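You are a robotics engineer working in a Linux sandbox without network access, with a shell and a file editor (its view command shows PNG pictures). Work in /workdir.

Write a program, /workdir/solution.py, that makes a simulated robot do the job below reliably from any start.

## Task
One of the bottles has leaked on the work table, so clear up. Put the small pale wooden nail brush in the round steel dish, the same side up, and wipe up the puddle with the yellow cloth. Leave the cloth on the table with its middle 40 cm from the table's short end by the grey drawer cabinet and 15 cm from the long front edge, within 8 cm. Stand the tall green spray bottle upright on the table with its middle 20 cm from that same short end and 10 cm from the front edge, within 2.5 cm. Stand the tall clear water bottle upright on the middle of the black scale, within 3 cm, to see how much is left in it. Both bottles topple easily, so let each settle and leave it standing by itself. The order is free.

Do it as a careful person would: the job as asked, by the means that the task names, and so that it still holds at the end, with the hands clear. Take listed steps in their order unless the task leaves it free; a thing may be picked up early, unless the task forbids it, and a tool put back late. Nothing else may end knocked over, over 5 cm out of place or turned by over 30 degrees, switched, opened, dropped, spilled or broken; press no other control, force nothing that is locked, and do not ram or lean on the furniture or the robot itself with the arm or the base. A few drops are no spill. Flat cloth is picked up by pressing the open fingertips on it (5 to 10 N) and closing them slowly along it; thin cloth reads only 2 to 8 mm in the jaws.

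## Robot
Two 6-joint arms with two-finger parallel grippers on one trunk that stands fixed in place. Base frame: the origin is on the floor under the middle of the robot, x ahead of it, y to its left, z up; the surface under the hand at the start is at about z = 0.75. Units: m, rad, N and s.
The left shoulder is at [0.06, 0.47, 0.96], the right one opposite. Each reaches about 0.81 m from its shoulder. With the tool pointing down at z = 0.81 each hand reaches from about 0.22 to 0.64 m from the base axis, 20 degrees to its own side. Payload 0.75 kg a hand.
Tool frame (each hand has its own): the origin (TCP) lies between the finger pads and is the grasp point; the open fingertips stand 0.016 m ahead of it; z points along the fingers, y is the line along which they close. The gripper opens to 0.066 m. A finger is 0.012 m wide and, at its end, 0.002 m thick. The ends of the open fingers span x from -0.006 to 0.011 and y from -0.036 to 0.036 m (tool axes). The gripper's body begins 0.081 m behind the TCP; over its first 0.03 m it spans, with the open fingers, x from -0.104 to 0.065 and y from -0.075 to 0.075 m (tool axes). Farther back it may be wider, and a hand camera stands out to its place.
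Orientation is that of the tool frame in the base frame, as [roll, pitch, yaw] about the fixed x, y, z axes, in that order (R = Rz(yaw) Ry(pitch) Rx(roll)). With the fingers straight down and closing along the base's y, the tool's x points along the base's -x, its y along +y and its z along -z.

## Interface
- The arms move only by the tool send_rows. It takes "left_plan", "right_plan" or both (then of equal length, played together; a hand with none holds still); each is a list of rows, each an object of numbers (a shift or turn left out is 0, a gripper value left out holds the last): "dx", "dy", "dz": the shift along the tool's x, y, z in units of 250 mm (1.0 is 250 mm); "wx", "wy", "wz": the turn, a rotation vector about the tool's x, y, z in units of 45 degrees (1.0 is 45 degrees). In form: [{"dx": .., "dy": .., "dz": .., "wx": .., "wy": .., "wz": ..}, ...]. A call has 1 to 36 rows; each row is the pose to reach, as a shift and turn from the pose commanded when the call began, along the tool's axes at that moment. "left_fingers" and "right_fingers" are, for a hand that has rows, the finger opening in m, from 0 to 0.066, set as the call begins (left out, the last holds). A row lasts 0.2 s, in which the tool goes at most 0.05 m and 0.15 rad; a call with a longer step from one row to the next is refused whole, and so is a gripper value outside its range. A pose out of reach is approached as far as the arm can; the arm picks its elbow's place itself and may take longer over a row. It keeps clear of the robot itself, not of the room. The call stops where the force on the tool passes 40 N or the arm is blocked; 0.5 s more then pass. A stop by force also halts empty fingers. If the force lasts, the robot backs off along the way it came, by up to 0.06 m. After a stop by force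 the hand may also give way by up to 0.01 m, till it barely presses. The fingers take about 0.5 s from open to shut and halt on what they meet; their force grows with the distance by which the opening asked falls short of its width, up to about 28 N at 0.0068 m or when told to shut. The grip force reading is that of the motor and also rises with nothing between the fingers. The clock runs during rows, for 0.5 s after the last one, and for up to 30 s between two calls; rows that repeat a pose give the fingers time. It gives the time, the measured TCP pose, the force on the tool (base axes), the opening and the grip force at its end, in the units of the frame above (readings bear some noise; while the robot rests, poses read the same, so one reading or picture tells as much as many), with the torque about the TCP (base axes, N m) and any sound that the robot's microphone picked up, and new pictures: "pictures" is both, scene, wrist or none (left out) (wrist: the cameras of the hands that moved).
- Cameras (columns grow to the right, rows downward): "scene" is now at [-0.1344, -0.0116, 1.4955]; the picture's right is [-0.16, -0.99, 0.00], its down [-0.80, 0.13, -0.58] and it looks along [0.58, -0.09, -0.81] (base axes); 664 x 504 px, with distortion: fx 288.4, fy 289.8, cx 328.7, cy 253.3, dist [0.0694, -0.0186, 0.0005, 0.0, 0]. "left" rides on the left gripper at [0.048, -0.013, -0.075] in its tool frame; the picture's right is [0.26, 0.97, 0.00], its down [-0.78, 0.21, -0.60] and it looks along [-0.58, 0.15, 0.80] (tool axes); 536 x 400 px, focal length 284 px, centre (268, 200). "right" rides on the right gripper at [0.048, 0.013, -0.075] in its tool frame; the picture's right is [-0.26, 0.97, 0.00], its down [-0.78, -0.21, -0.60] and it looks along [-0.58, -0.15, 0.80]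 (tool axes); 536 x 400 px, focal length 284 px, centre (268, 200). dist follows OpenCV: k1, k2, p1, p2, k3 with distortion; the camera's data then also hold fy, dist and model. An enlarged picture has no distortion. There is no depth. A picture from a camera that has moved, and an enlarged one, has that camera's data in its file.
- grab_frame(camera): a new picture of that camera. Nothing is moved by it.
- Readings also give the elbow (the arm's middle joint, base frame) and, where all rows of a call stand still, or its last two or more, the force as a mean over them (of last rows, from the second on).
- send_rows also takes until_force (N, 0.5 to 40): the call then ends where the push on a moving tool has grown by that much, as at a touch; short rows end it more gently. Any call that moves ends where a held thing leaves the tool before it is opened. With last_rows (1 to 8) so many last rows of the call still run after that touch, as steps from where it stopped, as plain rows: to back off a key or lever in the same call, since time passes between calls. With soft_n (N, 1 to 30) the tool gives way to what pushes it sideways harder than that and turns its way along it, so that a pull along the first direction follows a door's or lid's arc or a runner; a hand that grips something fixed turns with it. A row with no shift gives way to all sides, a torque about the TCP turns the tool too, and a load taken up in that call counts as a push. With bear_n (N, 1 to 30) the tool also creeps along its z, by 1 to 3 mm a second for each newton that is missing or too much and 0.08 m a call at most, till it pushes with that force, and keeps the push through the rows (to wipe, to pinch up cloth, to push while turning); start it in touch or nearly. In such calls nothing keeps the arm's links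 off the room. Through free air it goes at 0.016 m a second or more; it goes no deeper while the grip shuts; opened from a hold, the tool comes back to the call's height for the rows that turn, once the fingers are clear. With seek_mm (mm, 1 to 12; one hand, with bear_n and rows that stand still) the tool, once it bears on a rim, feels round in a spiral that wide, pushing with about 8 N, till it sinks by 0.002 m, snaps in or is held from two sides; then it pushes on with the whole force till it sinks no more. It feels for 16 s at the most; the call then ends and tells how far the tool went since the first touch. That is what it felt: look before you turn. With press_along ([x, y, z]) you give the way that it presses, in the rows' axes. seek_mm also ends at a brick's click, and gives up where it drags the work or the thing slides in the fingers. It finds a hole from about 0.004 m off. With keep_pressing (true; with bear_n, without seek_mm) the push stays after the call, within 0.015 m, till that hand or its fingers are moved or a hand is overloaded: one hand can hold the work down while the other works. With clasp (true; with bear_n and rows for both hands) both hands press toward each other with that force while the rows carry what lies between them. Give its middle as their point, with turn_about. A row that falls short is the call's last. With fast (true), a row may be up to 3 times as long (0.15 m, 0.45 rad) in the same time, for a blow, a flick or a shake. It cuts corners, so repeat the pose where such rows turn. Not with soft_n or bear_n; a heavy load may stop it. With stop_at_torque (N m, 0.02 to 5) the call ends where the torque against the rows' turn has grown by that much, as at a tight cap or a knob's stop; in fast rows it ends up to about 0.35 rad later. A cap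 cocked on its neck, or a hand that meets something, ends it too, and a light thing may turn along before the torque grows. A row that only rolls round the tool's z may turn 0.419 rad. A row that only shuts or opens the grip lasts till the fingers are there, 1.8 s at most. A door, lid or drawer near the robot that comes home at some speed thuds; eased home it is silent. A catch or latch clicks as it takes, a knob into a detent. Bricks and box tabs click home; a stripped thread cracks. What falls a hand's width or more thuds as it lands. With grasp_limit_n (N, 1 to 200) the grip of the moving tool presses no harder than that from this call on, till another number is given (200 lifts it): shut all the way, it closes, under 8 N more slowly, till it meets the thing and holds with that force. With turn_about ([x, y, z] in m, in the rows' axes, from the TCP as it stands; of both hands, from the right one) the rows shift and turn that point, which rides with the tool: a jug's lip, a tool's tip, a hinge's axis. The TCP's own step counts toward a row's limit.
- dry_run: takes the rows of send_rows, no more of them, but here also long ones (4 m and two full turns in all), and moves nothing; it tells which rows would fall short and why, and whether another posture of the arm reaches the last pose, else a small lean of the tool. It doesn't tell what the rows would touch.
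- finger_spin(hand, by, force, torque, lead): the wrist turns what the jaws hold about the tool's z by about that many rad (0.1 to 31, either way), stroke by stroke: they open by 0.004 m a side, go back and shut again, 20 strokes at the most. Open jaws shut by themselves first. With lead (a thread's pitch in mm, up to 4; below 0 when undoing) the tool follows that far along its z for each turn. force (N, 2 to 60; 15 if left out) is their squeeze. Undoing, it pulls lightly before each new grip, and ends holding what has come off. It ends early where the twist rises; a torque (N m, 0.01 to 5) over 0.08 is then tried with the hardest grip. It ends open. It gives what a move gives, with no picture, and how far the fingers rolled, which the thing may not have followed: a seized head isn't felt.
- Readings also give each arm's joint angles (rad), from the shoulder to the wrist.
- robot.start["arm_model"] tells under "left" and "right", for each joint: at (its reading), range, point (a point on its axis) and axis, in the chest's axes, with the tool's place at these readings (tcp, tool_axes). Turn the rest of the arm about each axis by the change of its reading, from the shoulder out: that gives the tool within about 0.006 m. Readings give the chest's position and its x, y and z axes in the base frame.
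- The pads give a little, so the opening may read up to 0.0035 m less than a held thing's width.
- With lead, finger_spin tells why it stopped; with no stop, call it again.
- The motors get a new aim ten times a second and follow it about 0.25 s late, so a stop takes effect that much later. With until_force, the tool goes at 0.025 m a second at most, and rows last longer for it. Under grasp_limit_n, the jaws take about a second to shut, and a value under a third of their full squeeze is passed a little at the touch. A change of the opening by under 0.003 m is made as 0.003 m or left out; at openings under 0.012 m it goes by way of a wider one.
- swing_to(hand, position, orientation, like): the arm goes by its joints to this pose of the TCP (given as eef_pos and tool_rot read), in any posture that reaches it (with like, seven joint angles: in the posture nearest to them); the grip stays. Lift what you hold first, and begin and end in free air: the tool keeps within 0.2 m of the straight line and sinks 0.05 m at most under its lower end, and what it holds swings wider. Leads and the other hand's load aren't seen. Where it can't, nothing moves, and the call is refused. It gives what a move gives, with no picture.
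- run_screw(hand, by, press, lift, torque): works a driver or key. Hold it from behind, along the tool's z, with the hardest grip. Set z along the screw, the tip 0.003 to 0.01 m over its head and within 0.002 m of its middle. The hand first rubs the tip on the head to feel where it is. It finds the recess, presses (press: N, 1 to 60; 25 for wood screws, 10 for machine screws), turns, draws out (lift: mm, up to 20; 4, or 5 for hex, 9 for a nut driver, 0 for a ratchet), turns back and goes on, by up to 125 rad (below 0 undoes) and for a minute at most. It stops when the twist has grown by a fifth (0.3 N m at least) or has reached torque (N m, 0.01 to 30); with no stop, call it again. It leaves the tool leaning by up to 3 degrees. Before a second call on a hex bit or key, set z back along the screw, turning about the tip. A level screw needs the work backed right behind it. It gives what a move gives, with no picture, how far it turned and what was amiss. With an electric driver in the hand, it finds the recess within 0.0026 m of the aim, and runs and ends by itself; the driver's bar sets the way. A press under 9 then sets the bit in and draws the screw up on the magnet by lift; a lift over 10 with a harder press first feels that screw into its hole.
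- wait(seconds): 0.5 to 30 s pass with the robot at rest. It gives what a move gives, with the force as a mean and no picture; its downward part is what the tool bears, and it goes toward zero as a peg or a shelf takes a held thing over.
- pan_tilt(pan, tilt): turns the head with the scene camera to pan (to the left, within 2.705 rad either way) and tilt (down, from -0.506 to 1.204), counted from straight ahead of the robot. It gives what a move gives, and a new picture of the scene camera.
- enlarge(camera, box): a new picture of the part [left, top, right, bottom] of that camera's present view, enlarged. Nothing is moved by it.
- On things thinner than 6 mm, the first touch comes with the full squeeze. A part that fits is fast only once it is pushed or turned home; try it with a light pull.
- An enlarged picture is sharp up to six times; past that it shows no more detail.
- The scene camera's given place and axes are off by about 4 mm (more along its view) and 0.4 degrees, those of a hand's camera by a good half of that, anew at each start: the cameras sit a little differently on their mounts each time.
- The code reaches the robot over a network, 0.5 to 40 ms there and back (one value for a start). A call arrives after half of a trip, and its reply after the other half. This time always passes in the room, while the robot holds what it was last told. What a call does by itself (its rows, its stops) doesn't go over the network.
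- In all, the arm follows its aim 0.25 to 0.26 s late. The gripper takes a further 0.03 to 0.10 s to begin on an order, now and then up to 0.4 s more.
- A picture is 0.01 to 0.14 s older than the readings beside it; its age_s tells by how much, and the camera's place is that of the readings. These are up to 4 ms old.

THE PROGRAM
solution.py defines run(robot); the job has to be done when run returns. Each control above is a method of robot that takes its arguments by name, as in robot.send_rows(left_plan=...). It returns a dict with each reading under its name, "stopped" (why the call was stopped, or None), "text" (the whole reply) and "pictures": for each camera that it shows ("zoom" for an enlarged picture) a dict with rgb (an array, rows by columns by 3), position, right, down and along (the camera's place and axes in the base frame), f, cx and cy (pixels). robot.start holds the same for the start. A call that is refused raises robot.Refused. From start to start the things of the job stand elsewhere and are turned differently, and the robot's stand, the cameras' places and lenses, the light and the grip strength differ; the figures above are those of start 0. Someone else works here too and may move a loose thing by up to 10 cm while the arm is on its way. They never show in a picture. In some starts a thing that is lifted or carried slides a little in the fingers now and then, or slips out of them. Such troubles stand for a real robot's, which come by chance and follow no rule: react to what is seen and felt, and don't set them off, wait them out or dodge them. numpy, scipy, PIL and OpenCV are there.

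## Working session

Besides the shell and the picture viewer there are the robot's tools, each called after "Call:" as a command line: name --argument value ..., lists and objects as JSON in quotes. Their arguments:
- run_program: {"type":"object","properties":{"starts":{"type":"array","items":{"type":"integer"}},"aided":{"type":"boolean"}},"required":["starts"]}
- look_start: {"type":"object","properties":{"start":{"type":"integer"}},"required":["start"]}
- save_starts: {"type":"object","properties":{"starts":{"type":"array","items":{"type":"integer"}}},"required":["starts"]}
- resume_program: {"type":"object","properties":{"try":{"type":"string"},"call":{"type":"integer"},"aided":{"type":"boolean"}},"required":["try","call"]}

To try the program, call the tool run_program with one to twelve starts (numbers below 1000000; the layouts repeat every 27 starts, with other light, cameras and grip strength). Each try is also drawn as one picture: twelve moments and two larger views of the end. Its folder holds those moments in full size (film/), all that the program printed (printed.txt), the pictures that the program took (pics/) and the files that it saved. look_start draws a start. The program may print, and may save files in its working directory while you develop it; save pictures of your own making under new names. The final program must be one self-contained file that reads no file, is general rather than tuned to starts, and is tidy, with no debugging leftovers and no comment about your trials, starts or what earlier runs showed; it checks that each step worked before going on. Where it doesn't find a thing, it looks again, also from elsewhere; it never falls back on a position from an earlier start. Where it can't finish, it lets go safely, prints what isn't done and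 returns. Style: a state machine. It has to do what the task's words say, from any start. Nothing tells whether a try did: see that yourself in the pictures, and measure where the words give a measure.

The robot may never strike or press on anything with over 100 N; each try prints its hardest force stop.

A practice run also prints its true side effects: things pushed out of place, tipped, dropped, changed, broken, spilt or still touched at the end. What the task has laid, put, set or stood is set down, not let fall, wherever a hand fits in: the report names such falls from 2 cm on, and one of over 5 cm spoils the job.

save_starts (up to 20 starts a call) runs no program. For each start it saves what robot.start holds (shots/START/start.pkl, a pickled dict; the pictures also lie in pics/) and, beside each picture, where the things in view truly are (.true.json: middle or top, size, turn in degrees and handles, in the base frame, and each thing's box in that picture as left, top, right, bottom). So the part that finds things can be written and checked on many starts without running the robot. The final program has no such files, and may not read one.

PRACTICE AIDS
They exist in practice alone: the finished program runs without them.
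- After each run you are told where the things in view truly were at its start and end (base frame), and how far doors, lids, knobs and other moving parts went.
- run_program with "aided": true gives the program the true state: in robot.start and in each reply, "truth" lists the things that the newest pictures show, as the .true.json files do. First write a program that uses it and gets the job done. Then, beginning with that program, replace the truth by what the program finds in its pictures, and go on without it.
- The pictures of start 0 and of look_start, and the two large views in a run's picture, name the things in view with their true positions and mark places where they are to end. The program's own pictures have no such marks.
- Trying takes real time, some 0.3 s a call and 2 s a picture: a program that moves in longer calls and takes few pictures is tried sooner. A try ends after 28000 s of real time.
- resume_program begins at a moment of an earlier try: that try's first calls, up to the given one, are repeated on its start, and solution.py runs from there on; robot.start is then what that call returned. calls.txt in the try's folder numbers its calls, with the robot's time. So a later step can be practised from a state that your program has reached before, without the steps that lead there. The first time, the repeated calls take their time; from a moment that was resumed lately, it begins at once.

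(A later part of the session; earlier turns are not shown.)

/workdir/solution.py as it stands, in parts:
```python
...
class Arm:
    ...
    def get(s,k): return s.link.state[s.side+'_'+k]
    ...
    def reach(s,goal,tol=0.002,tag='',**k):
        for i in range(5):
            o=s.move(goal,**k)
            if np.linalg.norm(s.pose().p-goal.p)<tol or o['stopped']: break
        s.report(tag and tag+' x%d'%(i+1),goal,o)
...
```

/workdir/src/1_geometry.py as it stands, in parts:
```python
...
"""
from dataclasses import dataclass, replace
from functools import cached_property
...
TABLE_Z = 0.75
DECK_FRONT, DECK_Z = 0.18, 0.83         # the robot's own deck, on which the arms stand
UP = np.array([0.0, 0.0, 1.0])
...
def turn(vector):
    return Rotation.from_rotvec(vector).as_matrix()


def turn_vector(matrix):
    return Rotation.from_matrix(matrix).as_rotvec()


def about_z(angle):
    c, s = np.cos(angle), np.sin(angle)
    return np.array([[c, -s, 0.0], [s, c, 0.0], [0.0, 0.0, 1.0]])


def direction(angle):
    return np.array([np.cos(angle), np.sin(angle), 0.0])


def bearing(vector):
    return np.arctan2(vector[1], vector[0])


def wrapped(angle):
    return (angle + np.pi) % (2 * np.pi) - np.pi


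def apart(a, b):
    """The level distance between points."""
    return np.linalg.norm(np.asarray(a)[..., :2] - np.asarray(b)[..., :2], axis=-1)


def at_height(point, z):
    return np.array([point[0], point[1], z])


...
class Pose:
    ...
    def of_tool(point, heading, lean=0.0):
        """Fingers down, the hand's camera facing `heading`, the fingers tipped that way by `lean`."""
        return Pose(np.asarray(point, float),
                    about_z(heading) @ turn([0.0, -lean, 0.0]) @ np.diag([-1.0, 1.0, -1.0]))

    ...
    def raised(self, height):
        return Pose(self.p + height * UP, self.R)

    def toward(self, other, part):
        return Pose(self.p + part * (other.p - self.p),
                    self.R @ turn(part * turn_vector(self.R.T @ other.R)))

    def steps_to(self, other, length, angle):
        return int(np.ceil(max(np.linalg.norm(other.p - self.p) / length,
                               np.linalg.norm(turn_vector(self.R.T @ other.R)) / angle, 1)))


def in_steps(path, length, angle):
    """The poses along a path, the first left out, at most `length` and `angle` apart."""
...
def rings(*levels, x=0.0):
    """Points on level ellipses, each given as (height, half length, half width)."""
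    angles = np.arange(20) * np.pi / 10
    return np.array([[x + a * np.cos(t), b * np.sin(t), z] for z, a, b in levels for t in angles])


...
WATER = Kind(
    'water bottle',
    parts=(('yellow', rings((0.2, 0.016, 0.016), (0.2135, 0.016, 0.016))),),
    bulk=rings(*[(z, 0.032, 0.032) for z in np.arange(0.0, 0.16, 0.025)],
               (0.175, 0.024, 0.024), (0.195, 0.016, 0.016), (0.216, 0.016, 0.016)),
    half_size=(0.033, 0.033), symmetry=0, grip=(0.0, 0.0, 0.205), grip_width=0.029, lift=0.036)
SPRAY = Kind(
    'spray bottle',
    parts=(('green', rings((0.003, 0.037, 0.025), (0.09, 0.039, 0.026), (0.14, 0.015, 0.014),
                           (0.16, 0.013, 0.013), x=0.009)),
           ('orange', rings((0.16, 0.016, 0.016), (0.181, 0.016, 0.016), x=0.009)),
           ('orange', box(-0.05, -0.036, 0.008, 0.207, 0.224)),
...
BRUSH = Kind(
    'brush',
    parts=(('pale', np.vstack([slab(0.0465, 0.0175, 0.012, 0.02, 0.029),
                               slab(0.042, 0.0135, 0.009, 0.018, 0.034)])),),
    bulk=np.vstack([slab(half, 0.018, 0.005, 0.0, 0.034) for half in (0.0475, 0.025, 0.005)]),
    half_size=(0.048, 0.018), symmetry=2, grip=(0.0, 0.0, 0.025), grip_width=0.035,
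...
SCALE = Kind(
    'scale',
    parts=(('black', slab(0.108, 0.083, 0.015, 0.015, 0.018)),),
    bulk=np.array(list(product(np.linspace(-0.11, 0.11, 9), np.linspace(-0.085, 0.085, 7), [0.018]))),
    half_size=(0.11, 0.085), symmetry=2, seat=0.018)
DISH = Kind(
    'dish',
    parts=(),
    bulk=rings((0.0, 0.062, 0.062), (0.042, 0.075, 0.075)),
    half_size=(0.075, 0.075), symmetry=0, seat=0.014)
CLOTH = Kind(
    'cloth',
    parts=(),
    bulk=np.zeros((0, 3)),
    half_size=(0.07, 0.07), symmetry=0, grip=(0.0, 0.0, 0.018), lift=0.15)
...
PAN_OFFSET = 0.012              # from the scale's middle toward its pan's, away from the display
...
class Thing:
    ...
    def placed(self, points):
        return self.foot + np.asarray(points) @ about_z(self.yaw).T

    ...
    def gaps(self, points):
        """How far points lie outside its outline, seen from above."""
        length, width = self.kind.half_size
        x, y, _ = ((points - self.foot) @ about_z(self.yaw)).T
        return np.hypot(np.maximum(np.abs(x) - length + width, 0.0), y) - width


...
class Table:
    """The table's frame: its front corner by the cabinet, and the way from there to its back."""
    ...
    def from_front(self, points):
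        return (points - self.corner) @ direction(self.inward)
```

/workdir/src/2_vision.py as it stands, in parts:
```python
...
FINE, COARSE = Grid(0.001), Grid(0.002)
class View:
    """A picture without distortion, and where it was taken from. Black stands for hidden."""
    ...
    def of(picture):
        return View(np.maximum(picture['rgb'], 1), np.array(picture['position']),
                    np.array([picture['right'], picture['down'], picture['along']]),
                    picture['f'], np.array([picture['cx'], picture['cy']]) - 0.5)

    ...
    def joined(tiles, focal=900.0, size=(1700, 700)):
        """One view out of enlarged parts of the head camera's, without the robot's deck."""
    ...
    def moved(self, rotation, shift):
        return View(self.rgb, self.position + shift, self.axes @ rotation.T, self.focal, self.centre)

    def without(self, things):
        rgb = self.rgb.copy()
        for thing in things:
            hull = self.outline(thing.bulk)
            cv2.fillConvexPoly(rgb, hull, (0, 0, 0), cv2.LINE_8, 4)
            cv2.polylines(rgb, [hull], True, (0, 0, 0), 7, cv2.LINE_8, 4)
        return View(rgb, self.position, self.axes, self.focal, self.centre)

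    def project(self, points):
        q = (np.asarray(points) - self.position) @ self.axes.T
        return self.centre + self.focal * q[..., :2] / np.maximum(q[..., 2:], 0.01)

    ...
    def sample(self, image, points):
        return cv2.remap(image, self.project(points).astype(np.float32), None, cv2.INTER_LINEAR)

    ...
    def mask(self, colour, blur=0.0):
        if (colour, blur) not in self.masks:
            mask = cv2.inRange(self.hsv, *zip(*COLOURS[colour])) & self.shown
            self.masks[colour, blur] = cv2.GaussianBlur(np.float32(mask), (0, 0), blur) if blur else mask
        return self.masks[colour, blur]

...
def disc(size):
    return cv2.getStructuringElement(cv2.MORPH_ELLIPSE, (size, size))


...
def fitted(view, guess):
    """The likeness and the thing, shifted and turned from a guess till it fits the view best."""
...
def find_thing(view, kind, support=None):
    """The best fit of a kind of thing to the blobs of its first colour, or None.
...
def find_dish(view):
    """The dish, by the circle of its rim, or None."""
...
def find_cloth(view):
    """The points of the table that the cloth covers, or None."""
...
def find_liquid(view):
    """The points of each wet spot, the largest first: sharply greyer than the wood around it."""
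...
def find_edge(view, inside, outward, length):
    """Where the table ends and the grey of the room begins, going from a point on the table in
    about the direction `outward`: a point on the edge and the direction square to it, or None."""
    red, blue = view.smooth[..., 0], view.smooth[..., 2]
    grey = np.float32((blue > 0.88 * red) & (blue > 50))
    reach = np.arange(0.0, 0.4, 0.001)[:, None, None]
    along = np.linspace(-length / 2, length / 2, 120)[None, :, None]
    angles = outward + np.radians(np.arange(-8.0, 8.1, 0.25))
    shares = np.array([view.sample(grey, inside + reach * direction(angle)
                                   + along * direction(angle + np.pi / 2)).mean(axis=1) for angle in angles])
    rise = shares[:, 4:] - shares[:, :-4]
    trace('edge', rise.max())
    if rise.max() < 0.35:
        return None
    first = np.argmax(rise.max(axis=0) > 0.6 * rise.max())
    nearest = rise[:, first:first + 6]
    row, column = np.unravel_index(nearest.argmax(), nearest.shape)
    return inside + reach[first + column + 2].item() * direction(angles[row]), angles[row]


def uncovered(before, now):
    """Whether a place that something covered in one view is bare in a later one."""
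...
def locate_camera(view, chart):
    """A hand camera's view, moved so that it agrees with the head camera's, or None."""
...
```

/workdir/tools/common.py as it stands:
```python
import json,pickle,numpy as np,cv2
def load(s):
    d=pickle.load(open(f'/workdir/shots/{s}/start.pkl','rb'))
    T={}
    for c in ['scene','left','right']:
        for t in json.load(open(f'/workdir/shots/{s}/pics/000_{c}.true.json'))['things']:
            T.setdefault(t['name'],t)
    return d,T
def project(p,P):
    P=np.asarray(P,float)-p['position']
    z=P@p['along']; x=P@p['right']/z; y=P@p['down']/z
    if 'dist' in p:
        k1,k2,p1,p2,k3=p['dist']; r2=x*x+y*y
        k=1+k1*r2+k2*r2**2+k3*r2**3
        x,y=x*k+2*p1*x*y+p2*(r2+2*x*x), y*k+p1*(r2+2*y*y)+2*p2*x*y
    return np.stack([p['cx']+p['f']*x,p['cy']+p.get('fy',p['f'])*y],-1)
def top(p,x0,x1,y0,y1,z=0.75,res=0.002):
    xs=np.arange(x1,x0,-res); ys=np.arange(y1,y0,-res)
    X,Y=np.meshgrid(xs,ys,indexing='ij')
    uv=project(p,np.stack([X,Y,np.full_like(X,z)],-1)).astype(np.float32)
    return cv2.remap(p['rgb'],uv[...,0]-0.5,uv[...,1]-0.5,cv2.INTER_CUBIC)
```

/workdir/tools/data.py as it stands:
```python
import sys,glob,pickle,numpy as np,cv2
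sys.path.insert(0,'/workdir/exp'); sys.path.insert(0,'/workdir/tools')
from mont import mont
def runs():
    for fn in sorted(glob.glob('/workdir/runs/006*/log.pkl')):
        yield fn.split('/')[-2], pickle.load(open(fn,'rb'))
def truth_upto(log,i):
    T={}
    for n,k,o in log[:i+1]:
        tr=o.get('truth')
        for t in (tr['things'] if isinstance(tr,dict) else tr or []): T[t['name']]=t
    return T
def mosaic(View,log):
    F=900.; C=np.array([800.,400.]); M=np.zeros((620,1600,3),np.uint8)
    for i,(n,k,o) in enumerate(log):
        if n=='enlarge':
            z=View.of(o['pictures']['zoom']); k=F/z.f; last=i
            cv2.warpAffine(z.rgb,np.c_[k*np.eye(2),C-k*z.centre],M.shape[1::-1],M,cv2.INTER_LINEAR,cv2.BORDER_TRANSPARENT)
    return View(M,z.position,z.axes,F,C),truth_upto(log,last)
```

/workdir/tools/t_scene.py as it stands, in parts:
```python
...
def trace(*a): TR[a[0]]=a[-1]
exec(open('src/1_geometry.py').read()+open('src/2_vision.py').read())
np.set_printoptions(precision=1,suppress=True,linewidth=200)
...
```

```bash
cd /workdir; python - <<'E'
v=open('src/2_vision.py').read()
v=v.replace("(blue > 0.88 * red) & (blue > 50)","(blue > 0.88 * red) & (blue > 40)")
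v=v.replace('''    if rise.max() < 0.35:
        return None
    first = np.argmax(rise.max(axis=0) > 0.6 * rise.max())
''','''    clear = rise.max(axis=0) > 0.33
    if not clear.any():
        return None
    first = clear.argmax()
''')
open('src/2_vision.py','w').write(v)
E
cat > src/3_arm.py <<'E'
# --------------------------------------------------------------------------------------- robot

TRAVEL_Z = 1.05                 # the fingertips pass over both bottles at this height of the tool
FREE, SLOW, GENTLE = (0.04, 0.12), (0.015, 0.08), (0.012, 0.07)     # shift and turn in one row


class Trouble(Exception):
    """A step has not worked. The job goes on from a fresh look at the table."""


class Link:
    """The robot's controls, and its newest readings."""

    def __init__(self, robot):
        self.robot, self.readings = robot, dict(robot.start)

    def __call__(self, control, **arguments):
        try:
            reply = getattr(self.robot, control)(**arguments)
        except self.robot.Refused as refusal:
            raise Trouble(f'{control} was refused: {refusal}') from refusal
        self.readings.update(reply)
        return reply


class Head:
    """The head camera, turned to the table once and for all."""
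    STRIPS = ((0.18, 0.62), (-0.2, 0.22), (-0.56, -0.16))

    def __init__(self, link):
        self.link = link
        self.whole = View.of(link('pan_tilt', pan=0.0, tilt=0.95)['pictures']['scene'])

    def look(self):
        tiles = []
        for strip in self.STRIPS:
            pixels = self.whole.project(list(product((0.19, 0.86), strip, [TABLE_Z])))
            corners = np.clip([pixels.min(axis=0), pixels.max(axis=0)], 0, self.whole.rgb.shape[1::-1])
            reply = self.link('enlarge', camera='scene', box=[int(c) for c in corners.ravel()])
            tiles.append(View.of(reply['pictures']['zoom']))
        return View.joined(tiles)


class Arm:
    """One arm. Poses are true ones: the readings with their measured error taken off."""
    UPPER_ARM, FOREARM, HAND, THICKNESS = 0.3058, 0.3001, 0.1997, 0.04
    # lowest and highest corners, in the tool's axes: fingertips, fingers, gripper body
    BOXES = np.array([[[-0.008, -0.036, -0.03], [0.012, 0.036, 0.016]],
                      [[-0.02, -0.06, -0.081], [0.02, 0.06, -0.03]],
                      [[-0.104, -0.075, -0.2], [0.065, 0.075, -0.078]]])

    def __init__(self, link, side):
        self.link, self.side = link, side
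        self.shoulder = np.add(link.readings['chest position'], link.readings['arm_model'][side]['point'][1])
        self.rest = Pose.of_tool([0.33, 0.44 * np.sign(self.shoulder[1]), 1.12], 0.0)
        self.error = np.zeros((2, 3))       # turn and shift, in axes that swing with the arm

    # where it is

    @property
    def gap(self):
        return self.link.readings[f'{self.side}_finger_gap']

    @property
    def reading(self):
        return Pose(np.array(self.link.readings[f'{self.side}_eef_pos']),
                    Rotation.from_euler('xyz', self.link.readings[f'{self.side}_tool_rot']).as_matrix())

    @property
    def pose(self):
        return self.with_error(self.reading, 1)

    def swing(self, pose):
        return bearing(pose.p - self.shoulder)

    def with_error(self, pose, sign):
        twist, shift = sign * self.error @ about_z(self.swing(pose)).T
        return Pose(pose.p + shift, turn(twist) @ pose.R)

    def look(self, chart):
        """The hand camera's view and whether the grain was matched, which renews the error."""
        raw = View.of(self.link('grab_frame', camera=self.side)['pictures'][self.side])
        read, pose = self.reading, self.pose
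        rotation = pose.R @ read.R.T
        view = raw.moved(rotation, pose.p + rotation @ (raw.position - read.p) - raw.position)
        located = locate_camera(view, chart)
        if located:
            view, rotation = located, located.axes.T @ raw.axes
            shift = view.position + rotation @ (read.p - raw.position) - read.p
            self.error = np.array([turn_vector(rotation), shift]) @ about_z(self.swing(read))
        trace('look', self.side, located is not None, np.degrees(self.error[0]), self.error[1] * 1e3)
        return view, located is not None

    # what it can do

    def wrist(self, pose):
        return pose.p - self.HAND * pose.R[:, 2]

    def elbow(self, pose):
        """Where the elbow is with the tool at this pose, or None if that is out of reach."""
        span = self.wrist(pose) - self.shoulder
        length = np.linalg.norm(span)
        if not 0.2 < length < 0.593:
            return None
        rise = np.arcsin(span[2] / length) + np.arccos(
            (self.UPPER_ARM ** 2 + length ** 2 - self.FOREARM ** 2) / (2 * self.UPPER_ARM * length))
        upper_arm = self.UPPER_ARM * (np.cos(rise) * direction(bearing(span)) + np.sin(rise) * UP)
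        bend = np.arccos((span - upper_arm) @ pose.R[:, 2] / self.FOREARM)
        roll = wrapped(pose.heading - bearing(span))
        return self.shoulder + upper_arm if rise > 0.19 and 0.3 < bend < 2.1 and abs(roll) < 2.6 else None

    def strain(self, pose):
        """A cost for being stretched out, leaning, and rolled away from the arm's own direction."""
        stretch = np.linalg.norm(self.wrist(pose) - self.shoulder)
        return (12 * max(stretch - 0.55, 0.0) + 0.6 * np.arccos(min(-pose.R[2, 2], 1.0))
                + 0.1 * wrapped(pose.heading - self.swing(pose)) ** 2)

    def drawn_in(self, pose):
        """The pose, moved level toward the shoulder as far as it must to be well in reach."""
        span = self.wrist(pose) - self.shoulder
        most = np.sqrt(max(0.575 ** 2 - span[2] ** 2, 0.0))
        return Pose(pose.p - max(np.hypot(*span[:2]) - most, 0.0) * direction(bearing(span)), pose.R)

    def over(self, pose):
        """The pose drawn back along the fingers to the travelling height."""
        back = max(TRAVEL_Z - pose.p[2], 0.0) / pose.R[2, 2]
        return self.drawn_in(Pose(pose.p + back * pose.R[:, 2], pose.R))

    def clearance(self, pose, points):
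        """The least distance of the hand and the arm from some points; -1 if out of reach."""
        elbow = self.elbow(pose)
        if elbow is None:
            return -1.0
        local = ((points - pose.p) @ pose.R)[:, None]
        outside = np.maximum(np.maximum(self.BOXES[:, 0] - local, local - self.BOXES[:, 1]), 0.0)
        least = np.sqrt((outside ** 2).sum(axis=2).min())
        for end in (self.shoulder, self.wrist(pose)):
            link = end - elbow
            part = np.clip((points - elbow) @ link / (link @ link), 0.0, 1.0)
            least = min(least, np.linalg.norm(points - elbow - part[:, None] * link, axis=1).min() - self.THICKNESS)
        return least

    # moving

    def send(self, rows, fingers=None, **options):
        if fingers is not None:
            options[f'{self.side}_fingers'] = fingers
        reply = self.link('send_rows', **{f'{self.side}_plan': rows}, **options)
        if reply['stopped']:
            raise Trouble(f'the {self.side} arm was stopped: {reply["stopped"]}')

    def follow(self, poses, **options):
        """Goes through poses, one in each row."""
        for first in range(0, len(poses), 36):
            start = self.reading
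            rows = []
            for pose in poses[first:first + 36]:
                aim = self.with_error(pose, -1)
                row = np.r_[(aim.p - start.p) @ start.R / 0.25, turn_vector(start.R.T @ aim.R) / (np.pi / 4)]
                rows.append(dict(zip(('dx', 'dy', 'dz', 'wx', 'wy', 'wz'), map(float, row))))
            if 'bear_n' in options:
                options['press_along'] = [float(c) for c in -UP @ start.R]
            self.send(rows, **options)
        trace('at', self.side, self.pose.p, (self.pose.p - poses[-1].p) * 1e3, self.gap)

    def move(self, *path, pace=FREE, **options):
        self.follow(in_steps([self.pose, *path], *pace) + [path[-1]], **options)

    def glide(self, goal):
        """Moves with a soft start and end, for a load that swings or topples."""
        start = self.pose
        count = start.steps_to(goal, *GENTLE) + 2
        self.follow([start.toward(goal, (1 - np.cos(np.pi * (i + 1) / count)) / 2) for i in range(count)])

    def settle_at(self, goal, tolerance=0.002):
        """Moves, and then makes up for what the soft joints have left."""
        for _ in range(5):
            self.move(goal, pace=SLOW)
            if np.linalg.norm(self.pose.p - goal.p) < tolerance:
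                break
        if np.linalg.norm(self.pose.p - goal.p) > tolerance + 0.008:
            raise Trouble(f'the {self.side} hand does not get to its place')

    def stay(self, seconds, **options):
        self.follow([self.pose] * round(seconds / 0.2), **options)

    def touch_down(self, force):
        """Sinks till the tool, or what it holds, bears on something."""
        for seconds in (3.0, 1.6, 1.6, 1.6, 1.6):
            height = self.pose.p[2]
            self.stay(seconds, bear_n=force)
            if height - self.pose.p[2] < 0.001:
                return
        raise Trouble(f'the {self.side} hand finds nothing to bear on')

    def rise(self):
        """Goes up to the travelling height: straight up as far as the arm reaches."""
        pose = self.pose
        if pose.p[2] < TRAVEL_Z - 0.02:
            heights = np.linspace(0.0, TRAVEL_Z - pose.p[2], int((TRAVEL_Z - pose.p[2]) / 0.03) + 2)
            self.move(*[self.drawn_in(pose.raised(height)) for height in heights[1:]])

    def travel(self, goal, **options):
        """Goes to a high pose by a way over everything on the table."""
        self.rise()
        self.move(*[self.drawn_in(pose) for pose in in_steps([self.pose, goal], 0.035, 0.11)], **options)

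    def park(self):
        if np.linalg.norm(self.pose.p - self.rest.p) > 0.05:
            self.travel(self.rest)


E
cat > src/4_plan.py <<'E'
# ------------------------------------------------------------------------------------ planning

DECK_EDGE = np.array([[DECK_FRONT, y, DECK_Z] for y in np.arange(-0.6, 0.6, 0.015)])
MARGINS = (0.03, 0.018, 0.008)          # room left to other things: the widest that can be had
LEANS = (0.0, 0.15, -0.15, 0.3, -0.3, 0.45, -0.45)
PINCH_Z = TABLE_Z + CLOTH.grip[2]


@dataclass(frozen=True)
class Move:
    """How a thing gets somewhere: the tool's poses as it takes it, carries it and lets it go."""
    arm: Arm
    thing: Thing
    goal: Thing
    grasp: Pose
    route: list
    release: Pose
    cost: float


def obstacles(things):
    return np.vstack([DECK_EDGE] + [thing.bulk for thing in things])


def way_down(arm, grasp):
    """The poses on the way to a grasp: high up, where the hand looks, just short of it, at it."""
    short = Pose(grasp.p - 0.045 * grasp.R[:, 2], grasp.R)
    looking = arm.drawn_in(Pose(grasp.p - 0.065 * grasp.R[:, 2] - 0.02 * direction(grasp.heading), grasp.R))
    return [arm.over(looking), looking, short, grasp]


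def is_clear(arm, path, points, margin):
    return (all(arm.elbow(pose) is not None for pose in path)
            and all(arm.clearance(pose, points) >= margin for pose in in_steps(path, 0.03, 0.2)))


def carried(thing, grasp, pose):
    """Where a thing that was taken at `grasp` is with the tool at `pose`."""
    spin = pose.heading - grasp.heading
    return Thing(thing.kind, pose.p + about_z(spin) @ (thing.foot - grasp.p), thing.yaw + spin)


def find_route(arm, thing, grasp, release, others, margin):
    """A level way for a held thing, straight or by one corner, clear of the others; or None."""
    height = TABLE_Z + thing.kind.lift + thing.kind.grip[2]
    start, end = (Pose(at_height(pose.p, height), pose.R) for pose in (grasp, release))
    if thing.kind is CLOTH:
        start = arm.drawn_in(start)
    points = obstacles(others)
    in_the_way = points[points[:, 2] > TABLE_Z + min(thing.kind.lift - 0.015, 0.045)]
    in_the_way = in_the_way[in_the_way[:, 0] > DECK_FRONT]

    def room(pose):
        return carried(thing, grasp, pose).gaps(in_the_way).min(initial=1.0)

    needed = min(margin, room(start) - 0.002, room(end) - 0.002)
    if room(end) < 0.005 and thing.kind is not CLOTH:
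        return None
    halfway = start.toward(end, 0.5)
    corners = [Pose(halfway.p + size * direction(angle), halfway.R)
               for size in (0.04, 0.08, 0.13) for angle in np.arange(8) * np.pi / 4]
    for route in [[start, end]] + [[start, corner, end] for corner in corners]:
        if (all(room(pose) >= needed for pose in in_steps(route, 0.015, 0.2))
                and is_clear(arm, [grasp, *route, release], points, margin)):
            return route
    return None


def plan_move(arms, thing, foot, others, margins=MARGINS):
    """The easiest way for either arm to take a thing and stand it at `foot`, or None."""
    kind = thing.kind
    headings = thing.yaw + np.arange(0.0, 2 * np.pi, np.pi if kind.symmetry else np.pi / 6)
    options = []
    for arm, heading, lean in product(arms, headings, LEANS):
        grasp = Pose.of_tool(thing.placed(kind.grip), heading, lean)
        if arm.elbow(grasp) is None:
            continue
        for spin in np.arange(-9, 10) * 0.3:
            goal = Thing(kind, foot, thing.yaw + spin)
            release = Pose(goal.placed(kind.grip), about_z(spin) @ grasp.R)
            if arm.elbow(release) is not None:
                cost = arm.strain(grasp) + arm.strain(release) + 0.15 * abs(spin)
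                options.append(Move(arm, thing, goal, grasp, [], release, cost))
    options.sort(key=lambda move: move.cost)
    points = obstacles(others)
    for margin in margins:
        approachable, routes_tried = {}, 0
        for move in options:
            arm, key = move.arm, id(move.grasp)
            if key not in approachable:
                approachable[key] = is_clear(arm, way_down(arm, move.grasp), points, margin)
            if not approachable[key] or not is_clear(arm, way_down(arm, move.release), points, margin):
                continue
            route = find_route(arm, thing, move.grasp, move.release, others, margin)
            if route:
                return replace(move, route=route, cost=move.cost + 20 * (MARGINS[0] - margin))
            routes_tried += 1
            if routes_tried == 25:
                break
    return None


def free_spots(chart, table, puddle):
    """Places on the bare table with room for a thing to stand, and a cost for being wet."""
    plane = COARSE.plane()
    bare = cv2.morphologyEx(chart.sample(chart.mask('reddish'), plane), cv2.MORPH_CLOSE, disc(5))
    roomy = cv2.distanceTransform(bare, cv2.DIST_L2, 5) * COARSE.cell > 0.05
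    spots = plane[::12, ::12][roomy[::12, ::12]]
    spots = spots[table.from_front(spots) > 0.07]
    return [(spot, 30 * max(0.055 - apart(spot, puddle).min(initial=1.0), 0.0)) for spot in spots]


def plan_wipe(arms, cloth, wet, goal, others):
    """A pinch on the cloth, and the way to carry it to where it wipes the wet place; or None."""
    middle = cloth[apart(cloth, cloth.mean(axis=0)).argmin()]
    points = obstacles(others)
    stroke_ends = [at_height(point, PINCH_Z) for point in (*wet, goal)]
    for margin, arm in product(MARGINS, arms):
        swing = bearing(middle - arm.shoulder)
        nearer = [cloth[apart(cloth, middle - back * direction(swing)).argmin()] for back in (0.0, 0.02, 0.035)]
        pinches = [Pose.of_tool(at_height(point, PINCH_Z), swing + roll, lean)
                   for point, roll, lean in product(nearer, (0.0, 0.5, -0.5, 1.0, -1.0), LEANS)]
        pinches.sort(key=lambda pose: arm.strain(pose) + 8 * apart(pose.p, middle))
        pinch = next((pose for pose in pinches if is_clear(arm, way_down(arm, pose), points, margin)), None)
        if pinch is None:
            continue
        thing = Thing(CLOTH, at_height(pinch.p, TABLE_Z))
        wipes = [Pose.of_tool(stroke_ends[0], heading, lean)
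                 for heading, lean in product(np.arange(-8, 8) * np.pi / 8, LEANS)]
        for wipe in sorted(wipes, key=arm.strain):
            if all(arm.clearance(Pose(end, wipe.R), points) >= margin for end in stroke_ends):
                route = find_route(arm, thing, pinch, wipe, others, margin)
                if route:
                    return Move(arm, thing, Thing(CLOTH, goal), pinch, route, wipe, 0.0)
    return None


E
cat > src/5_job.py <<'E'
# ----------------------------------------------------------------------------------------- job

SPRAY_PLACE, CLOTH_PLACE = (0.20, 0.10), (0.40, 0.15)       # from the short end, from the front edge
# where the hands look from for what the head does not see: side, x, y, heading, lean
LOOKOUTS = (('left', 0.42, 0.14, 1.57, 0.0), ('left', 0.36, 0.26, -3.0, 0.35),
            ('left', 0.42, 0.36, -0.2, 0.0), ('left', 0.30, 0.12, -0.3, 0.0),
            ('right', 0.30, -0.22, 0.3, 0.0), ('left', 0.25, 0.40, -1.2, 0.0))
MOST_TRIES = 7                  # for each thing
MOST_WIPES = 6


class Job:
    """The state machine. Each state is a method that returns the next state."""

    def __init__(self, robot):
        self.link = Link(robot)
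        self.arms = {side: Arm(self.link, side) for side in ('left', 'right')}
        self.head = None
        self.chart = None           # the head camera's view at the last survey
        self.table = None
        self.things = {}            # by kind, as last seen
        self.cloth = None           # the points of the table under the cloth
        self.puddle = None          # the points of the puddle as first seen
        self.wet = None             # the points that are still to be wiped
        self.move = None            # the move under way
        self.holding = False
        self.tries = Counter()

    def run(self):
        state = self.survey
        while state:
            trace('state', state.__name__)
            try:
                state = state()
            except Trouble as trouble:
                print(f'{state.__name__}: {trouble}')
                self.tries['trouble'] += 1
                state = self.recover if self.tries['trouble'] < 25 else self.finish()

    # what is known

    def others(self, kind):
        return [thing for thing in self.things.values() if thing.kind is not kind]

    def goal_of(self, kind):
        """Where the foot of a thing belongs, or None if that place has not been seen."""
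        if kind is WATER and SCALE in self.things:
            scale = self.things[SCALE]
            away = direction(scale.yaw) * np.sign(np.cos(scale.yaw))
            return scale.foot + PAN_OFFSET * away + SCALE.seat * UP
        if kind is BRUSH and DISH in self.things:
            return self.things[DISH].foot + DISH.seat * UP
        if kind in (SPRAY, CLOTH) and self.table:
            return self.table.spot(*(SPRAY_PLACE if kind is SPRAY else CLOTH_PLACE))
        return None

    def is_in_place(self, kind):
        goal = self.goal_of(kind)
        if kind is CLOTH:
            return goal is not None and self.cloth is not None and apart(self.cloth.mean(axis=0), goal) < 0.05
        tolerance = {WATER: 0.015, SPRAY: 0.015, BRUSH: 0.022}[kind]
        return goal is not None and kind in self.things and apart(self.things[kind].foot, goal) < tolerance

    def is_dry(self):
        return self.wet is not None and not len(self.wet)

    def views(self):
        """The head camera's view, then for as long as more are asked for, the hands' views."""
        yield self.chart
        for side, x, y, heading, lean in LOOKOUTS:
            for arm in self.arms.values():
                if arm.side != side:
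                    arm.park()
            self.arms[side].travel(Pose.of_tool([x, y, TRAVEL_Z], heading, lean))
            view, located = self.arms[side].look(self.chart)
            if located:
                yield view

    def find_things(self, view):
        """Adds what a view shows of the things that are still missing."""
        def find(kind, finder):
            thing = self.things.get(kind) or finder()
            if thing:
                self.things[kind] = thing

        find(SCALE, lambda: find_thing(view, SCALE))
        find(WATER, lambda: find_thing(view, WATER, self.things.get(SCALE)))
        find(SPRAY, lambda: find_thing(view, SPRAY))
        rest = view.without(self.things[kind] for kind in (WATER, SPRAY) if kind in self.things)
        find(DISH, lambda: find_dish(rest))
        find(BRUSH, lambda: find_thing(rest, BRUSH, self.things.get(DISH)))
        if self.cloth is None:
            self.cloth = find_cloth(rest)
        if self.puddle is None:
            spots = find_liquid(view.without(self.things.values()))
            if spots and len(spots[0]) * FINE.cell ** 2 > 0.0008:
                self.puddle = self.wet = spots[0]

    def find_table(self, view):
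        """The short end from the head camera's view; the front edge, which the deck can hide from
        the head, from a hand's."""
        end = find_edge(self.chart, np.array([0.42, 0.22, TABLE_Z]), np.pi / 2, 0.36)
        if end is None or view is self.chart:
            return
        inward = end[1] - np.pi / 2
        front = find_edge(view, at_height([0.42, view.position[1] + 0.05 * np.sign(view.axes[2, 1])], TABLE_Z),
                          inward + np.pi, 0.16)
        if front:
            self.table = Table(end[0] + ((front[0] - end[0]) @ direction(inward)) * direction(inward), inward)
            trace('table', self.table)

    def check_unmoved(self, held=None):
        before = self.chart.without([held] if held else [])
        if uncovered(before, self.head.look()):
            raise Trouble('something on the table has been moved')

    # states: looking and deciding

    def survey(self):
        for arm in self.arms.values():
            arm.rise()
        for arm in self.arms.values():
            arm.park()
        self.head = self.head or Head(self.link)
        self.chart = self.head.look()
        self.things, self.cloth = {}, None
        for view in self.views():
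            self.find_things(view)
            if not self.table:
                self.find_table(view)
            if len(self.things) == 5 and self.table and self.cloth is not None and self.puddle is not None:
                break
        trace('things', {t.kind.name: (t.foot, np.degrees(t.yaw)) for t in self.things.values()})
        return self.choose

    def choose(self):
        waiting = [kind for kind in (WATER, BRUSH, SPRAY)
                   if kind in self.things and self.goal_of(kind) is not None
                   and not self.is_in_place(kind) and self.tries[kind] < MOST_TRIES]
        for plan, kind in product((self.plan_direct, self.plan_staging), waiting):
            self.move = plan(kind)
            if self.move:
                self.tries[self.move.thing.kind] += 1
                return self.approach
        cloth_left = not self.is_in_place(CLOTH) or (not self.is_dry() and self.tries['wipe'] < MOST_WIPES)
        if cloth_left and self.cloth is not None and self.table and self.tries[CLOTH] < MOST_TRIES:
            goal = self.goal_of(CLOTH)
            strokes = self.strokes(self.puddle) if self.puddle is not None else [goal]
            self.move = plan_wipe(self.arms.values(), self.cloth, strokes[::4], goal, self.others(CLOTH))
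            if self.move:
                self.tries[CLOTH] += 1
                return self.pinch
        return self.finish

    def plan_direct(self, kind):
        return plan_move(self.arms.values(), self.things[kind], self.goal_of(kind), self.others(kind))

    def plan_staging(self, kind):
        """A move to a free spot, of the thing itself or of one in its way, after which it can be
        taken to its goal."""
        arms, goal = self.arms.values(), self.goal_of(kind)
        spots = free_spots(self.chart, self.table, np.zeros((0, 3)) if self.is_dry() or self.puddle is None
                           else self.puddle) if self.table else []
        for mover in dict.fromkeys((kind, SPRAY, BRUSH, WATER)):
            if mover not in self.things or self.tries[mover] >= MOST_TRIES:
                continue
            thing, found = self.things[mover], []
            onward = goal if mover is kind else thing.foot
            ranked = sorted(((cost + 2 * apart(spot, thing.foot) + apart(spot, onward), spot)
                             for spot, cost in spots if 0.04 < apart(spot, thing.foot) < 0.3),
                            key=lambda entry: entry[0])
            for cost, spot in ranked:
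                first = plan_move(arms, thing, spot, self.others(mover))
                if first:
                    then = {**self.things, mover: first.goal}
                    second = plan_move(arms, then.pop(kind), goal, then.values())
                    if second:
                        found.append((cost + first.cost + second.cost, first))
                if len(found) == 12:
                    break
            if found:
                return min(found, key=lambda entry: entry[0])[1]
        return None

    # states: moving a bottle or the brush

    def arrive(self):
        """Brings the hand down to where it looks at the thing, unless something has been moved."""
        arm = self.move.arm
        trace('move', self.move.thing.kind.name, arm.side, self.move.grasp.p, self.move.grasp.heading,
              np.arccos(-self.move.grasp.R[2, 2]), self.move.release.p, self.move.release.heading, len(self.move.route), self.move.cost)
        for other in self.arms.values():
            if other is not arm:
                other.park()
        high, looking, _, _ = way_down(arm, self.move.grasp)
        arm.travel(high, fingers=self.move.thing.kind.opening)
        arm.look(self.chart)
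        self.check_unmoved()
        arm.move(looking)

    def refit(self):
        """Finds the thing in the hand's view and shifts the grasp with it; returns by how much."""
        move = self.move
        score, thing = fitted(move.arm.look(self.chart)[0], move.thing)
        shift = apart(thing.foot, move.thing.foot)
        trace('refit', score, (thing.foot - move.thing.foot) * 1e3, np.degrees(thing.yaw - move.thing.yaw))
        if score < 0.4 or shift > 0.015 or abs(thing.yaw - move.thing.yaw) > 0.25:
            raise Trouble(f'the {thing.kind.name} is no longer where it was')
        self.move = replace(move, thing=thing, grasp=Pose(thing.placed(thing.kind.grip),
                                                          about_z(thing.yaw - move.thing.yaw) @ move.grasp.R))
        return shift

    def approach(self):
        arm = self.move.arm
        self.arrive()
        self.refit()
        for _ in range(3):
            arm.settle_at(way_down(arm, self.move.grasp)[2], 0.004)
            self.refit()
            arm.settle_at(self.move.grasp)
            self.refit()
            if apart(arm.pose.p, self.move.grasp.p) < 0.005:
                return self.grasp
        raise Trouble(f'the hand does not get square over the {self.move.thing.kind.name}')

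    def grasp(self):
        arm, kind = self.move.arm, self.move.thing.kind
        arm.stay(1.0, fingers=0.0, grasp_limit_n=15)
        arm.stay(0.4, fingers=0.0, grasp_limit_n=200)
        self.check_grip()
        self.holding = True
        return self.carry

    def check_grip(self):
        arm, kind = self.move.arm, self.move.thing.kind
        if abs(arm.gap - kind.grip_width) > 0.006:
            raise Trouble(f'the {kind.name} is not in the fingers')

    def carry(self):
        """Lifts the thing a little and takes it along in short stretches, each of which starts
        from the measured pose, so that it stays at its height."""
        arm, route = self.move.arm, self.move.route
        lifted = Pose(at_height(arm.pose.p, route[0].p[2]), arm.pose.R)
        for _ in range(4):
            arm.glide(lifted)
            self.check_grip()
            if arm.pose.p[2] > lifted.p[2] - 0.003:
                break
        for pose in in_steps([lifted, *route[1:]], 0.05, 0.4):
            arm.glide(pose)
            self.check_grip()
        return self.set_down

    def set_down(self):
        arm, move = self.move.arm, self.move
        arm.look(self.chart)
        try:
            self.check_unmoved(move.thing)
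        except Trouble:
            self.take_back()
            raise
        arm.glide(move.route[-1])
        arm.touch_down(3)
        trace('down', (arm.pose.p - move.release.p) * 1e3)
        self.let_go()
        return self.survey

    def take_back(self):
        arm = self.move.arm
        for pose in in_steps(self.move.route[::-1], 0.05, 0.4):
            arm.glide(pose)
            self.check_grip()

    def let_go(self):
        """Loosens the fingers, lets the thing settle between them, and withdraws along them."""
        arm, kind = self.move.arm, self.move.thing.kind
        arm.stay(1.2, fingers=min(kind.grip_width + 0.01, kind.opening))
        self.holding = False
        arm.stay(1.0, fingers=kind.opening)
        high, looking, short, _ = way_down(arm, arm.pose)
        arm.move(short, pace=SLOW)
        arm.move(looking, high)

    # states: the cloth

    def strokes(self, wet):
        """A spiral out from the middle of the wet points, kept off the deck and the table's edge."""
        middle = wet.mean(axis=0)
        size = np.clip(np.percentile(apart(wet, middle), 95), 0.02, 0.05)
        angles = np.arange(0.0, 5 * np.pi, 0.25)
        spiral = middle + np.array([min(angle / (3 * np.pi), 1.0) * size * direction(angle) for angle in angles])
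        spiral += np.maximum(0.035 - self.table.from_front(spiral), 0.0)[:, None] * direction(self.table.inward)
        spiral[:, 0] = np.maximum(spiral[:, 0], DECK_FRONT + 0.03)
        return spiral

    def pinch(self):
        arm, grasp = self.move.arm, self.move.grasp
        self.arrive()
        arm.settle_at(grasp.raised(0.012), 0.004)
        view = arm.look(self.chart)[0]
        under = view.sample(view.mask('cloth'), at_height(grasp.p, TABLE_Z) + rings((0.0, 0.01, 0.01))[None])
        trace('under', under.mean())
        if under.mean() < 0.5:
            raise Trouble('the cloth is no longer where it was')
        arm.touch_down(6)
        arm.stay(2.0, fingers=0.0, grasp_limit_n=20, bear_n=6)
        arm.stay(0.4, fingers=0.0, grasp_limit_n=200)
        self.holding = True
        arm.move(arm.pose.raised(0.05), self.move.route[0], pace=SLOW)
        self.check_cloth()
        if self.wet is None or self.is_dry():
            return self.lay_down
        arm.move(*self.move.route[1:], pace=SLOW)
        return self.wipe

    def check_cloth(self):
        """The cloth hangs from the fingers if it fills the hand's view just ahead of them."""
        arm = self.move.arm
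        view, pose = arm.look(self.chart)[0], arm.pose
        ahead = pose.p + (rings((0.03, 0.012, 0.02), x=0.02) @ pose.R.T)[None]
        share = view.sample(view.mask('cloth'), ahead).mean()
        trace('cloth', share, arm.gap)
        if share < 0.3 or arm.gap < 0.0008:
            self.holding = False
            raise Trouble('the cloth is not in the fingers')

    def lower_cloth(self, point):
        arm, axes = self.move.arm, self.move.release.R
        arm.move(Pose(at_height(point, self.move.route[-1].p[2]), axes), pace=SLOW)
        self.check_cloth()
        arm.settle_at(Pose(at_height(point, PINCH_Z + 0.015), axes), 0.006)

    def wipe(self):
        """Lays the cloth on the liquid to soak, then rubs it round."""
        arm, strokes = self.move.arm, self.strokes(self.wet)
        self.tries['wipe'] += 1
        self.lower_cloth(strokes[0])
        arm.touch_down(5)
        for part in np.array_split(strokes, 3):
            pose = arm.pose
            path = [Pose(at_height(point, pose.p[2]), self.move.release.R) for point in part]
            arm.follow(in_steps([pose, *path], 0.014, 0.1), bear_n=5)
        return self.inspect

    def inspect(self):
        """Holds the cloth aside and looks for what is left of the puddle."""
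        arm, middle = self.move.arm, self.puddle.mean(axis=0)
        lifted = Pose(at_height(arm.pose.p, self.move.route[-1].p[2]), self.move.release.R)
        aside = Pose(at_height(middle + 0.16 * direction(self.table.inward), lifted.p[2]), lifted.R)
        arm.move(lifted, arm.drawn_in(aside), pace=SLOW)
        self.check_cloth()
        spots = [spot for spot in find_liquid(self.head.look().without(self.things.values()))
                 if apart(spot.mean(axis=0), middle) < 0.11]
        self.wet = np.vstack([np.zeros((0, 3))] + spots)
        trace('wet', [(len(s), s.mean(axis=0)) for s in spots])
        return self.wipe if spots and self.tries['wipe'] < MOST_WIPES else self.lay_down

    def lay_down(self):
        arm = self.move.arm
        self.lower_cloth(self.move.goal.foot)
        arm.touch_down(3)
        self.let_go()
        return self.survey

    # states: after trouble, and the end

    def recover(self):
        """Sets down what is still held, frees the fingers and leaves the things at rest."""
        if self.move:
            arm, kind = self.move.arm, self.move.thing.kind
            held = self.holding and (kind is CLOTH or abs(arm.gap - kind.grip_width) < 0.006)
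            self.holding = False
            if held:
                if kind is CLOTH:
                    arm.move(Pose(at_height(arm.pose.p, min(arm.pose.p[2], PINCH_Z + 0.04)), arm.pose.R), pace=SLOW)
                arm.touch_down(3)
            if arm.pose.p[2] < TRAVEL_Z - 0.02:
                self.let_go()
        return self.survey

    def finish(self):
        for arm in self.arms.values():
            with suppress(Trouble):
                arm.park()
        undone = [f'the {kind.name} is not in its place' for kind in (BRUSH, SPRAY, WATER, CLOTH)
                  if not self.is_in_place(kind)]
        if not self.is_dry():
            undone.append('the puddle is not wiped up')
        print('Not done: ' + '; '.join(undone) + '.' if undone else 'The job is done.')


def run(robot):
    Job(robot).run()
E
sed -i 's/^from dataclasses import dataclass, replace/from collections import Counter\nfrom contextlib import suppress\nfrom dataclasses import dataclass, replace/' src/1_geometry.py
cat > exp/shim.py <<'E'


# ---- development shim
import pickle as _pickle, time as _time
_LOG, _TRACE, _T = [], [], {}
np.set_printoptions(precision=4, suppress=True, linewidth=250, legacy='1.25')
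def trace(*a):
    _TRACE.append('%d %s' % (len(_LOG) - 1, ' '.join('%.3f' % x if isinstance(x, (float, np.floating)) else str(x) for x in a)))
_call = Link.__call__
def _logged(self, control, **k):
    o = _call(self, control, **k)
    d = {a: b for a, b in o.items() if a != 'text'}
    _LOG.append((control, k, d))
    if o.get('stopped'): trace('STOPPED', o['stopped'])
    snd = [l for l in o.get('text', '').splitlines() if 'sound' in l.lower() or 'heard' in l.lower()]
    if snd: trace('SOUND', snd)
    tr = o.get('truth')
    for t in (tr['things'] if isinstance(tr, dict) else tr or []):
        if t['name'] in ('soot brush', 'surface cleaner', 'water bottle', 'yellow wiping cloth', 'kitchen scale', 'dish'):
            c = np.array(t.get('centre', t.get('top')))
            if t['name'] not in _T or np.linalg.norm(c - _T[t['name']]) > 0.0025:
                _T[t['name']] = c; trace('TRUTH', t['name'], c, t.get('yaw'), t.get('tilt'), t.get('foot_top_z'))
    return o
Link.__call__ = _logged
_print = print
def print(*a):
    trace('PRINT', *a); _print(len(_LOG) - 1, *a)
def run(robot):
    _LOG.append(('start', {}, dict(robot.start))); t0 = _time.process_time()
    try:
        Job(robot).run()
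    finally:
        trace('cpu', _time.process_time() - t0)
        open('trace.txt', 'w').write('\n'.join(_TRACE) + '\n')
        for e in _LOG:
            for p in e[2].get('pictures', {}).values():
                if 'rgb' in p: p['jpg'] = cv2.imencode('.jpg', p.pop('rgb'), [cv2.IMWRITE_JPEG_QUALITY, 97, cv2.IMWRITE_JPEG_SAMPLING_FACTOR, cv2.IMWRITE_JPEG_SAMPLING_FACTOR_444])[1]
        _pickle.dump(_LOG, open('log.pkl', 'wb'))
E
cat > tools/build.py <<'E'
import sys,glob,ast
src=''.join(open(f).read() for f in sorted(glob.glob('/workdir/src/[0-9]*.py')))
if 'final' in sys.argv:
    lines=src.split('\n'); drop=set()
    for n in ast.walk(ast.parse(src)):
        if isinstance(n,ast.Expr) and isinstance(n.value,ast.Call) and getattr(n.value.func,'id','')=='trace': drop|=set(range(n.lineno-1,n.end_lineno))
    src='\n'.join(l for i,l in enumerate(lines) if i not in drop)
else:
    src+=open('/workdir/exp/shim.py').read()+''.join(open(f).read() for f in sys.argv[1:])
compile(src,'solution.py','exec'); open('/workdir/solution.py','w').write(src); print(len(src.split('\n')),'lines')
E
python tools/build.py
cat > tools/t_plan.py <<'E'
import sys,time,pickle; sys.path.insert(0,'/workdir'); sys.path.insert(0,'/workdir/tools')
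from solution import *
import solution as S
from common import load
from t_scene import chart_of, runs
class R:
    Refused=Exception
for name,log in runs():
    R.start=log[0][2]; J=Job(R); idx=[i for i,e in enumerate(log) if e[0]=='enlarge']
    J.chart=View.joined([View.of(log[i][2]['pictures']['zoom']) for i in idx]); J.find_things(J.chart)
    w=J.things[WATER].foot; J.table=Table(w+[-0.17,0.6,0],0.); s=name[9:]
    for i in range(7):
        t0=time.time(); st=J.choose(); m=J.move
        if st==J.finish: s+=' FINISH'; break
        s+=' | %s %s h%.1f l%.2f>%.1f c%.1f r%d %.1fs'%(m.thing.kind.name[:5],m.arm.side[0],m.grasp.heading,np.arcsin(m.grasp.R[:,2]@direction(m.grasp.heading)),m.release.heading,m.cost,len(m.route),time.time()-t0)
        if m.thing.kind is CLOTH: s+=' wl %.2f'%np.arcsin(m.release.R[:,2]@direction(m.release.heading)); break
        J.things[m.thing.kind]=m.goal
        if not J.is_in_place(m.thing.kind): s+=' %s'%m.goal.foot[:2].round(2)
    S._print(s)
E
python tools/t_plan.py
```

```text
1291 lines
109 | water r h-0.5 l0.15>-0.2 c0.7 r2 0.1s | brush l h-1.9 l0.15>-0.4 c0.8 r2 1.1s | spray l h0.0 l0.45>0.0 c1.0 r2 0.0s | cloth l h-0.9 l0.45>-0.8 c0.0 r2 0.2s wl 0.00
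110 | water r h1.6 l0.00>1.3 c0.2 r2 0.1s | brush l h0.8 l0.15>0.8 c0.7 r2 1.7s | spray r h0.0 l0.45>0.3 c0.7 r2 0.7s [0.4 0. ] | spray l h0.3 l0.45>0.3 c1.0 r2 0.0s | cloth l h-1.4 l0.45>-0.8 c0.0 r2 0.1s wl 0.00
111 | water r h0.0 l0.00>0.0 c0.1 r2 0.1s | brush l h0.8 l0.30>0.2 c1.0 r2 0.2s | spray r h-0.0 l0.45>1.2 c1.0 r2 1.2s [0.3 0.1] | spray l h-2.0 l0.00>-1.4 c0.2 r2 0.0s | cloth l h-0.6 l0.45>-1.2 c0.0 r2 0.1s wl -0.15
112 | water r h1.0 l0.00>1.0 c0.0 r2 0.1s | brush l h0.5 l0.00>0.5 c0.5 r2 1.2s | spray r h0.0 l0.45>0.9 c0.9 r2 0.9s [0.4 0.1] | spray l h-2.2 l0.00>-1.3 c0.6 r2 0.0s | cloth l h-0.5 l0.30>0.0 c0.0 r2 0.0s wl -0.15
113 | water r h0.5 l0.15>0.5 c0.2 r2 0.0s | brush l h-1.1 l0.00>-0.8 c0.4 r2 0.8s | spray l h0.0 l0.00>0.0 c0.4 r2 0.0s | cloth l h-0.9 l0.30>-0.8 c0.0 r2 0.2s wl 0.00
114 | water r h0.5 l0.00>0.5 c0.0 r2 0.0s | brush l h0.6 l0.00>0.6 c0.4 r2 0.5s | spray l h0.0 l0.15>0.0 c0.3 r2 0.0s | cloth l h-0.4 l0.15>0.0 c0.0 r2 0.0s wl -0.15
115 | water r h0.5 l0.00>0.5 c0.0 r2 0.1s | brush l h-1.7 l0.00>-1.1 c0.5 r2 1.5s | spray l h0.0 l0.30>0.0 c0.6 r2 0.0s | cloth l h-1.0 l0.45>0.0 c0.0 r2 0.0s wl -0.15
116 | water r h0.0 l0.00>0.0 c0.1 r2 0.1s | brush l h0.6 l0.00>0.6 c0.6 r2 0.2s | spray r h0.0 l0.45>0.9 c0.8 r2 1.0s [0.4 0.1] | spray l h-2.2 l0.00>-1.6 c0.4 r2 0.0s | cloth l h-0.6 l0.45>-0.8 c0.0 r2 0.1s wl -0.15
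125 | water r h0.5 l0.00>0.5 c0.0 r2 0.1s | brush l h-0.3 l0.00>-0.3 c0.3 r2 0.5s | spray l h-0.0 l0.30>-0.0 c0.6 r2 0.0s | cloth l h-0.5 l0.15>0.0 c0.0 r2 0.0s wl -0.45
127 | water r h1.0 l0.00>1.0 c0.0 r2 0.1s | brush l h-1.3 l0.00>-0.7 c0.4 r2 0.7s | spray l h0.0 l0.00>0.0 c0.4 r2 0.0s | cloth l h-0.5 l0.00>0.0 c0.0 r2 0.0s wl -0.45
130 | water r h0.5 l0.00>0.5 c0.0 r2 0.1s | spray l h0.0 l0.00>0.0 c0.2 r2 10.9s [0.3 0. ] | brush l h-1.1 l0.00>-0.8 c0.3 r2 0.0s | spray l h0.0 l0.00>0.0 c0.2 r2 0.0s | cloth l h-0.5 l0.00>0.0 c0.0 r2 0.0s wl -0.45
132 | water r h1.6 l0.00>1.3 c0.2 r2 0.1s | brush l h-1.4 l0.30>-0.2 c1.3 r2 0.1s | spray r h-0.0 l0.30>0.3 c0.5 r2 0.8s [0.3 0. ] | spray l h0.3 l0.15>0.3 c0.7 r2 0.0s | cloth l h-1.5 l0.45>-0.8 c0.0 r2 0.1s wl 0.00
```

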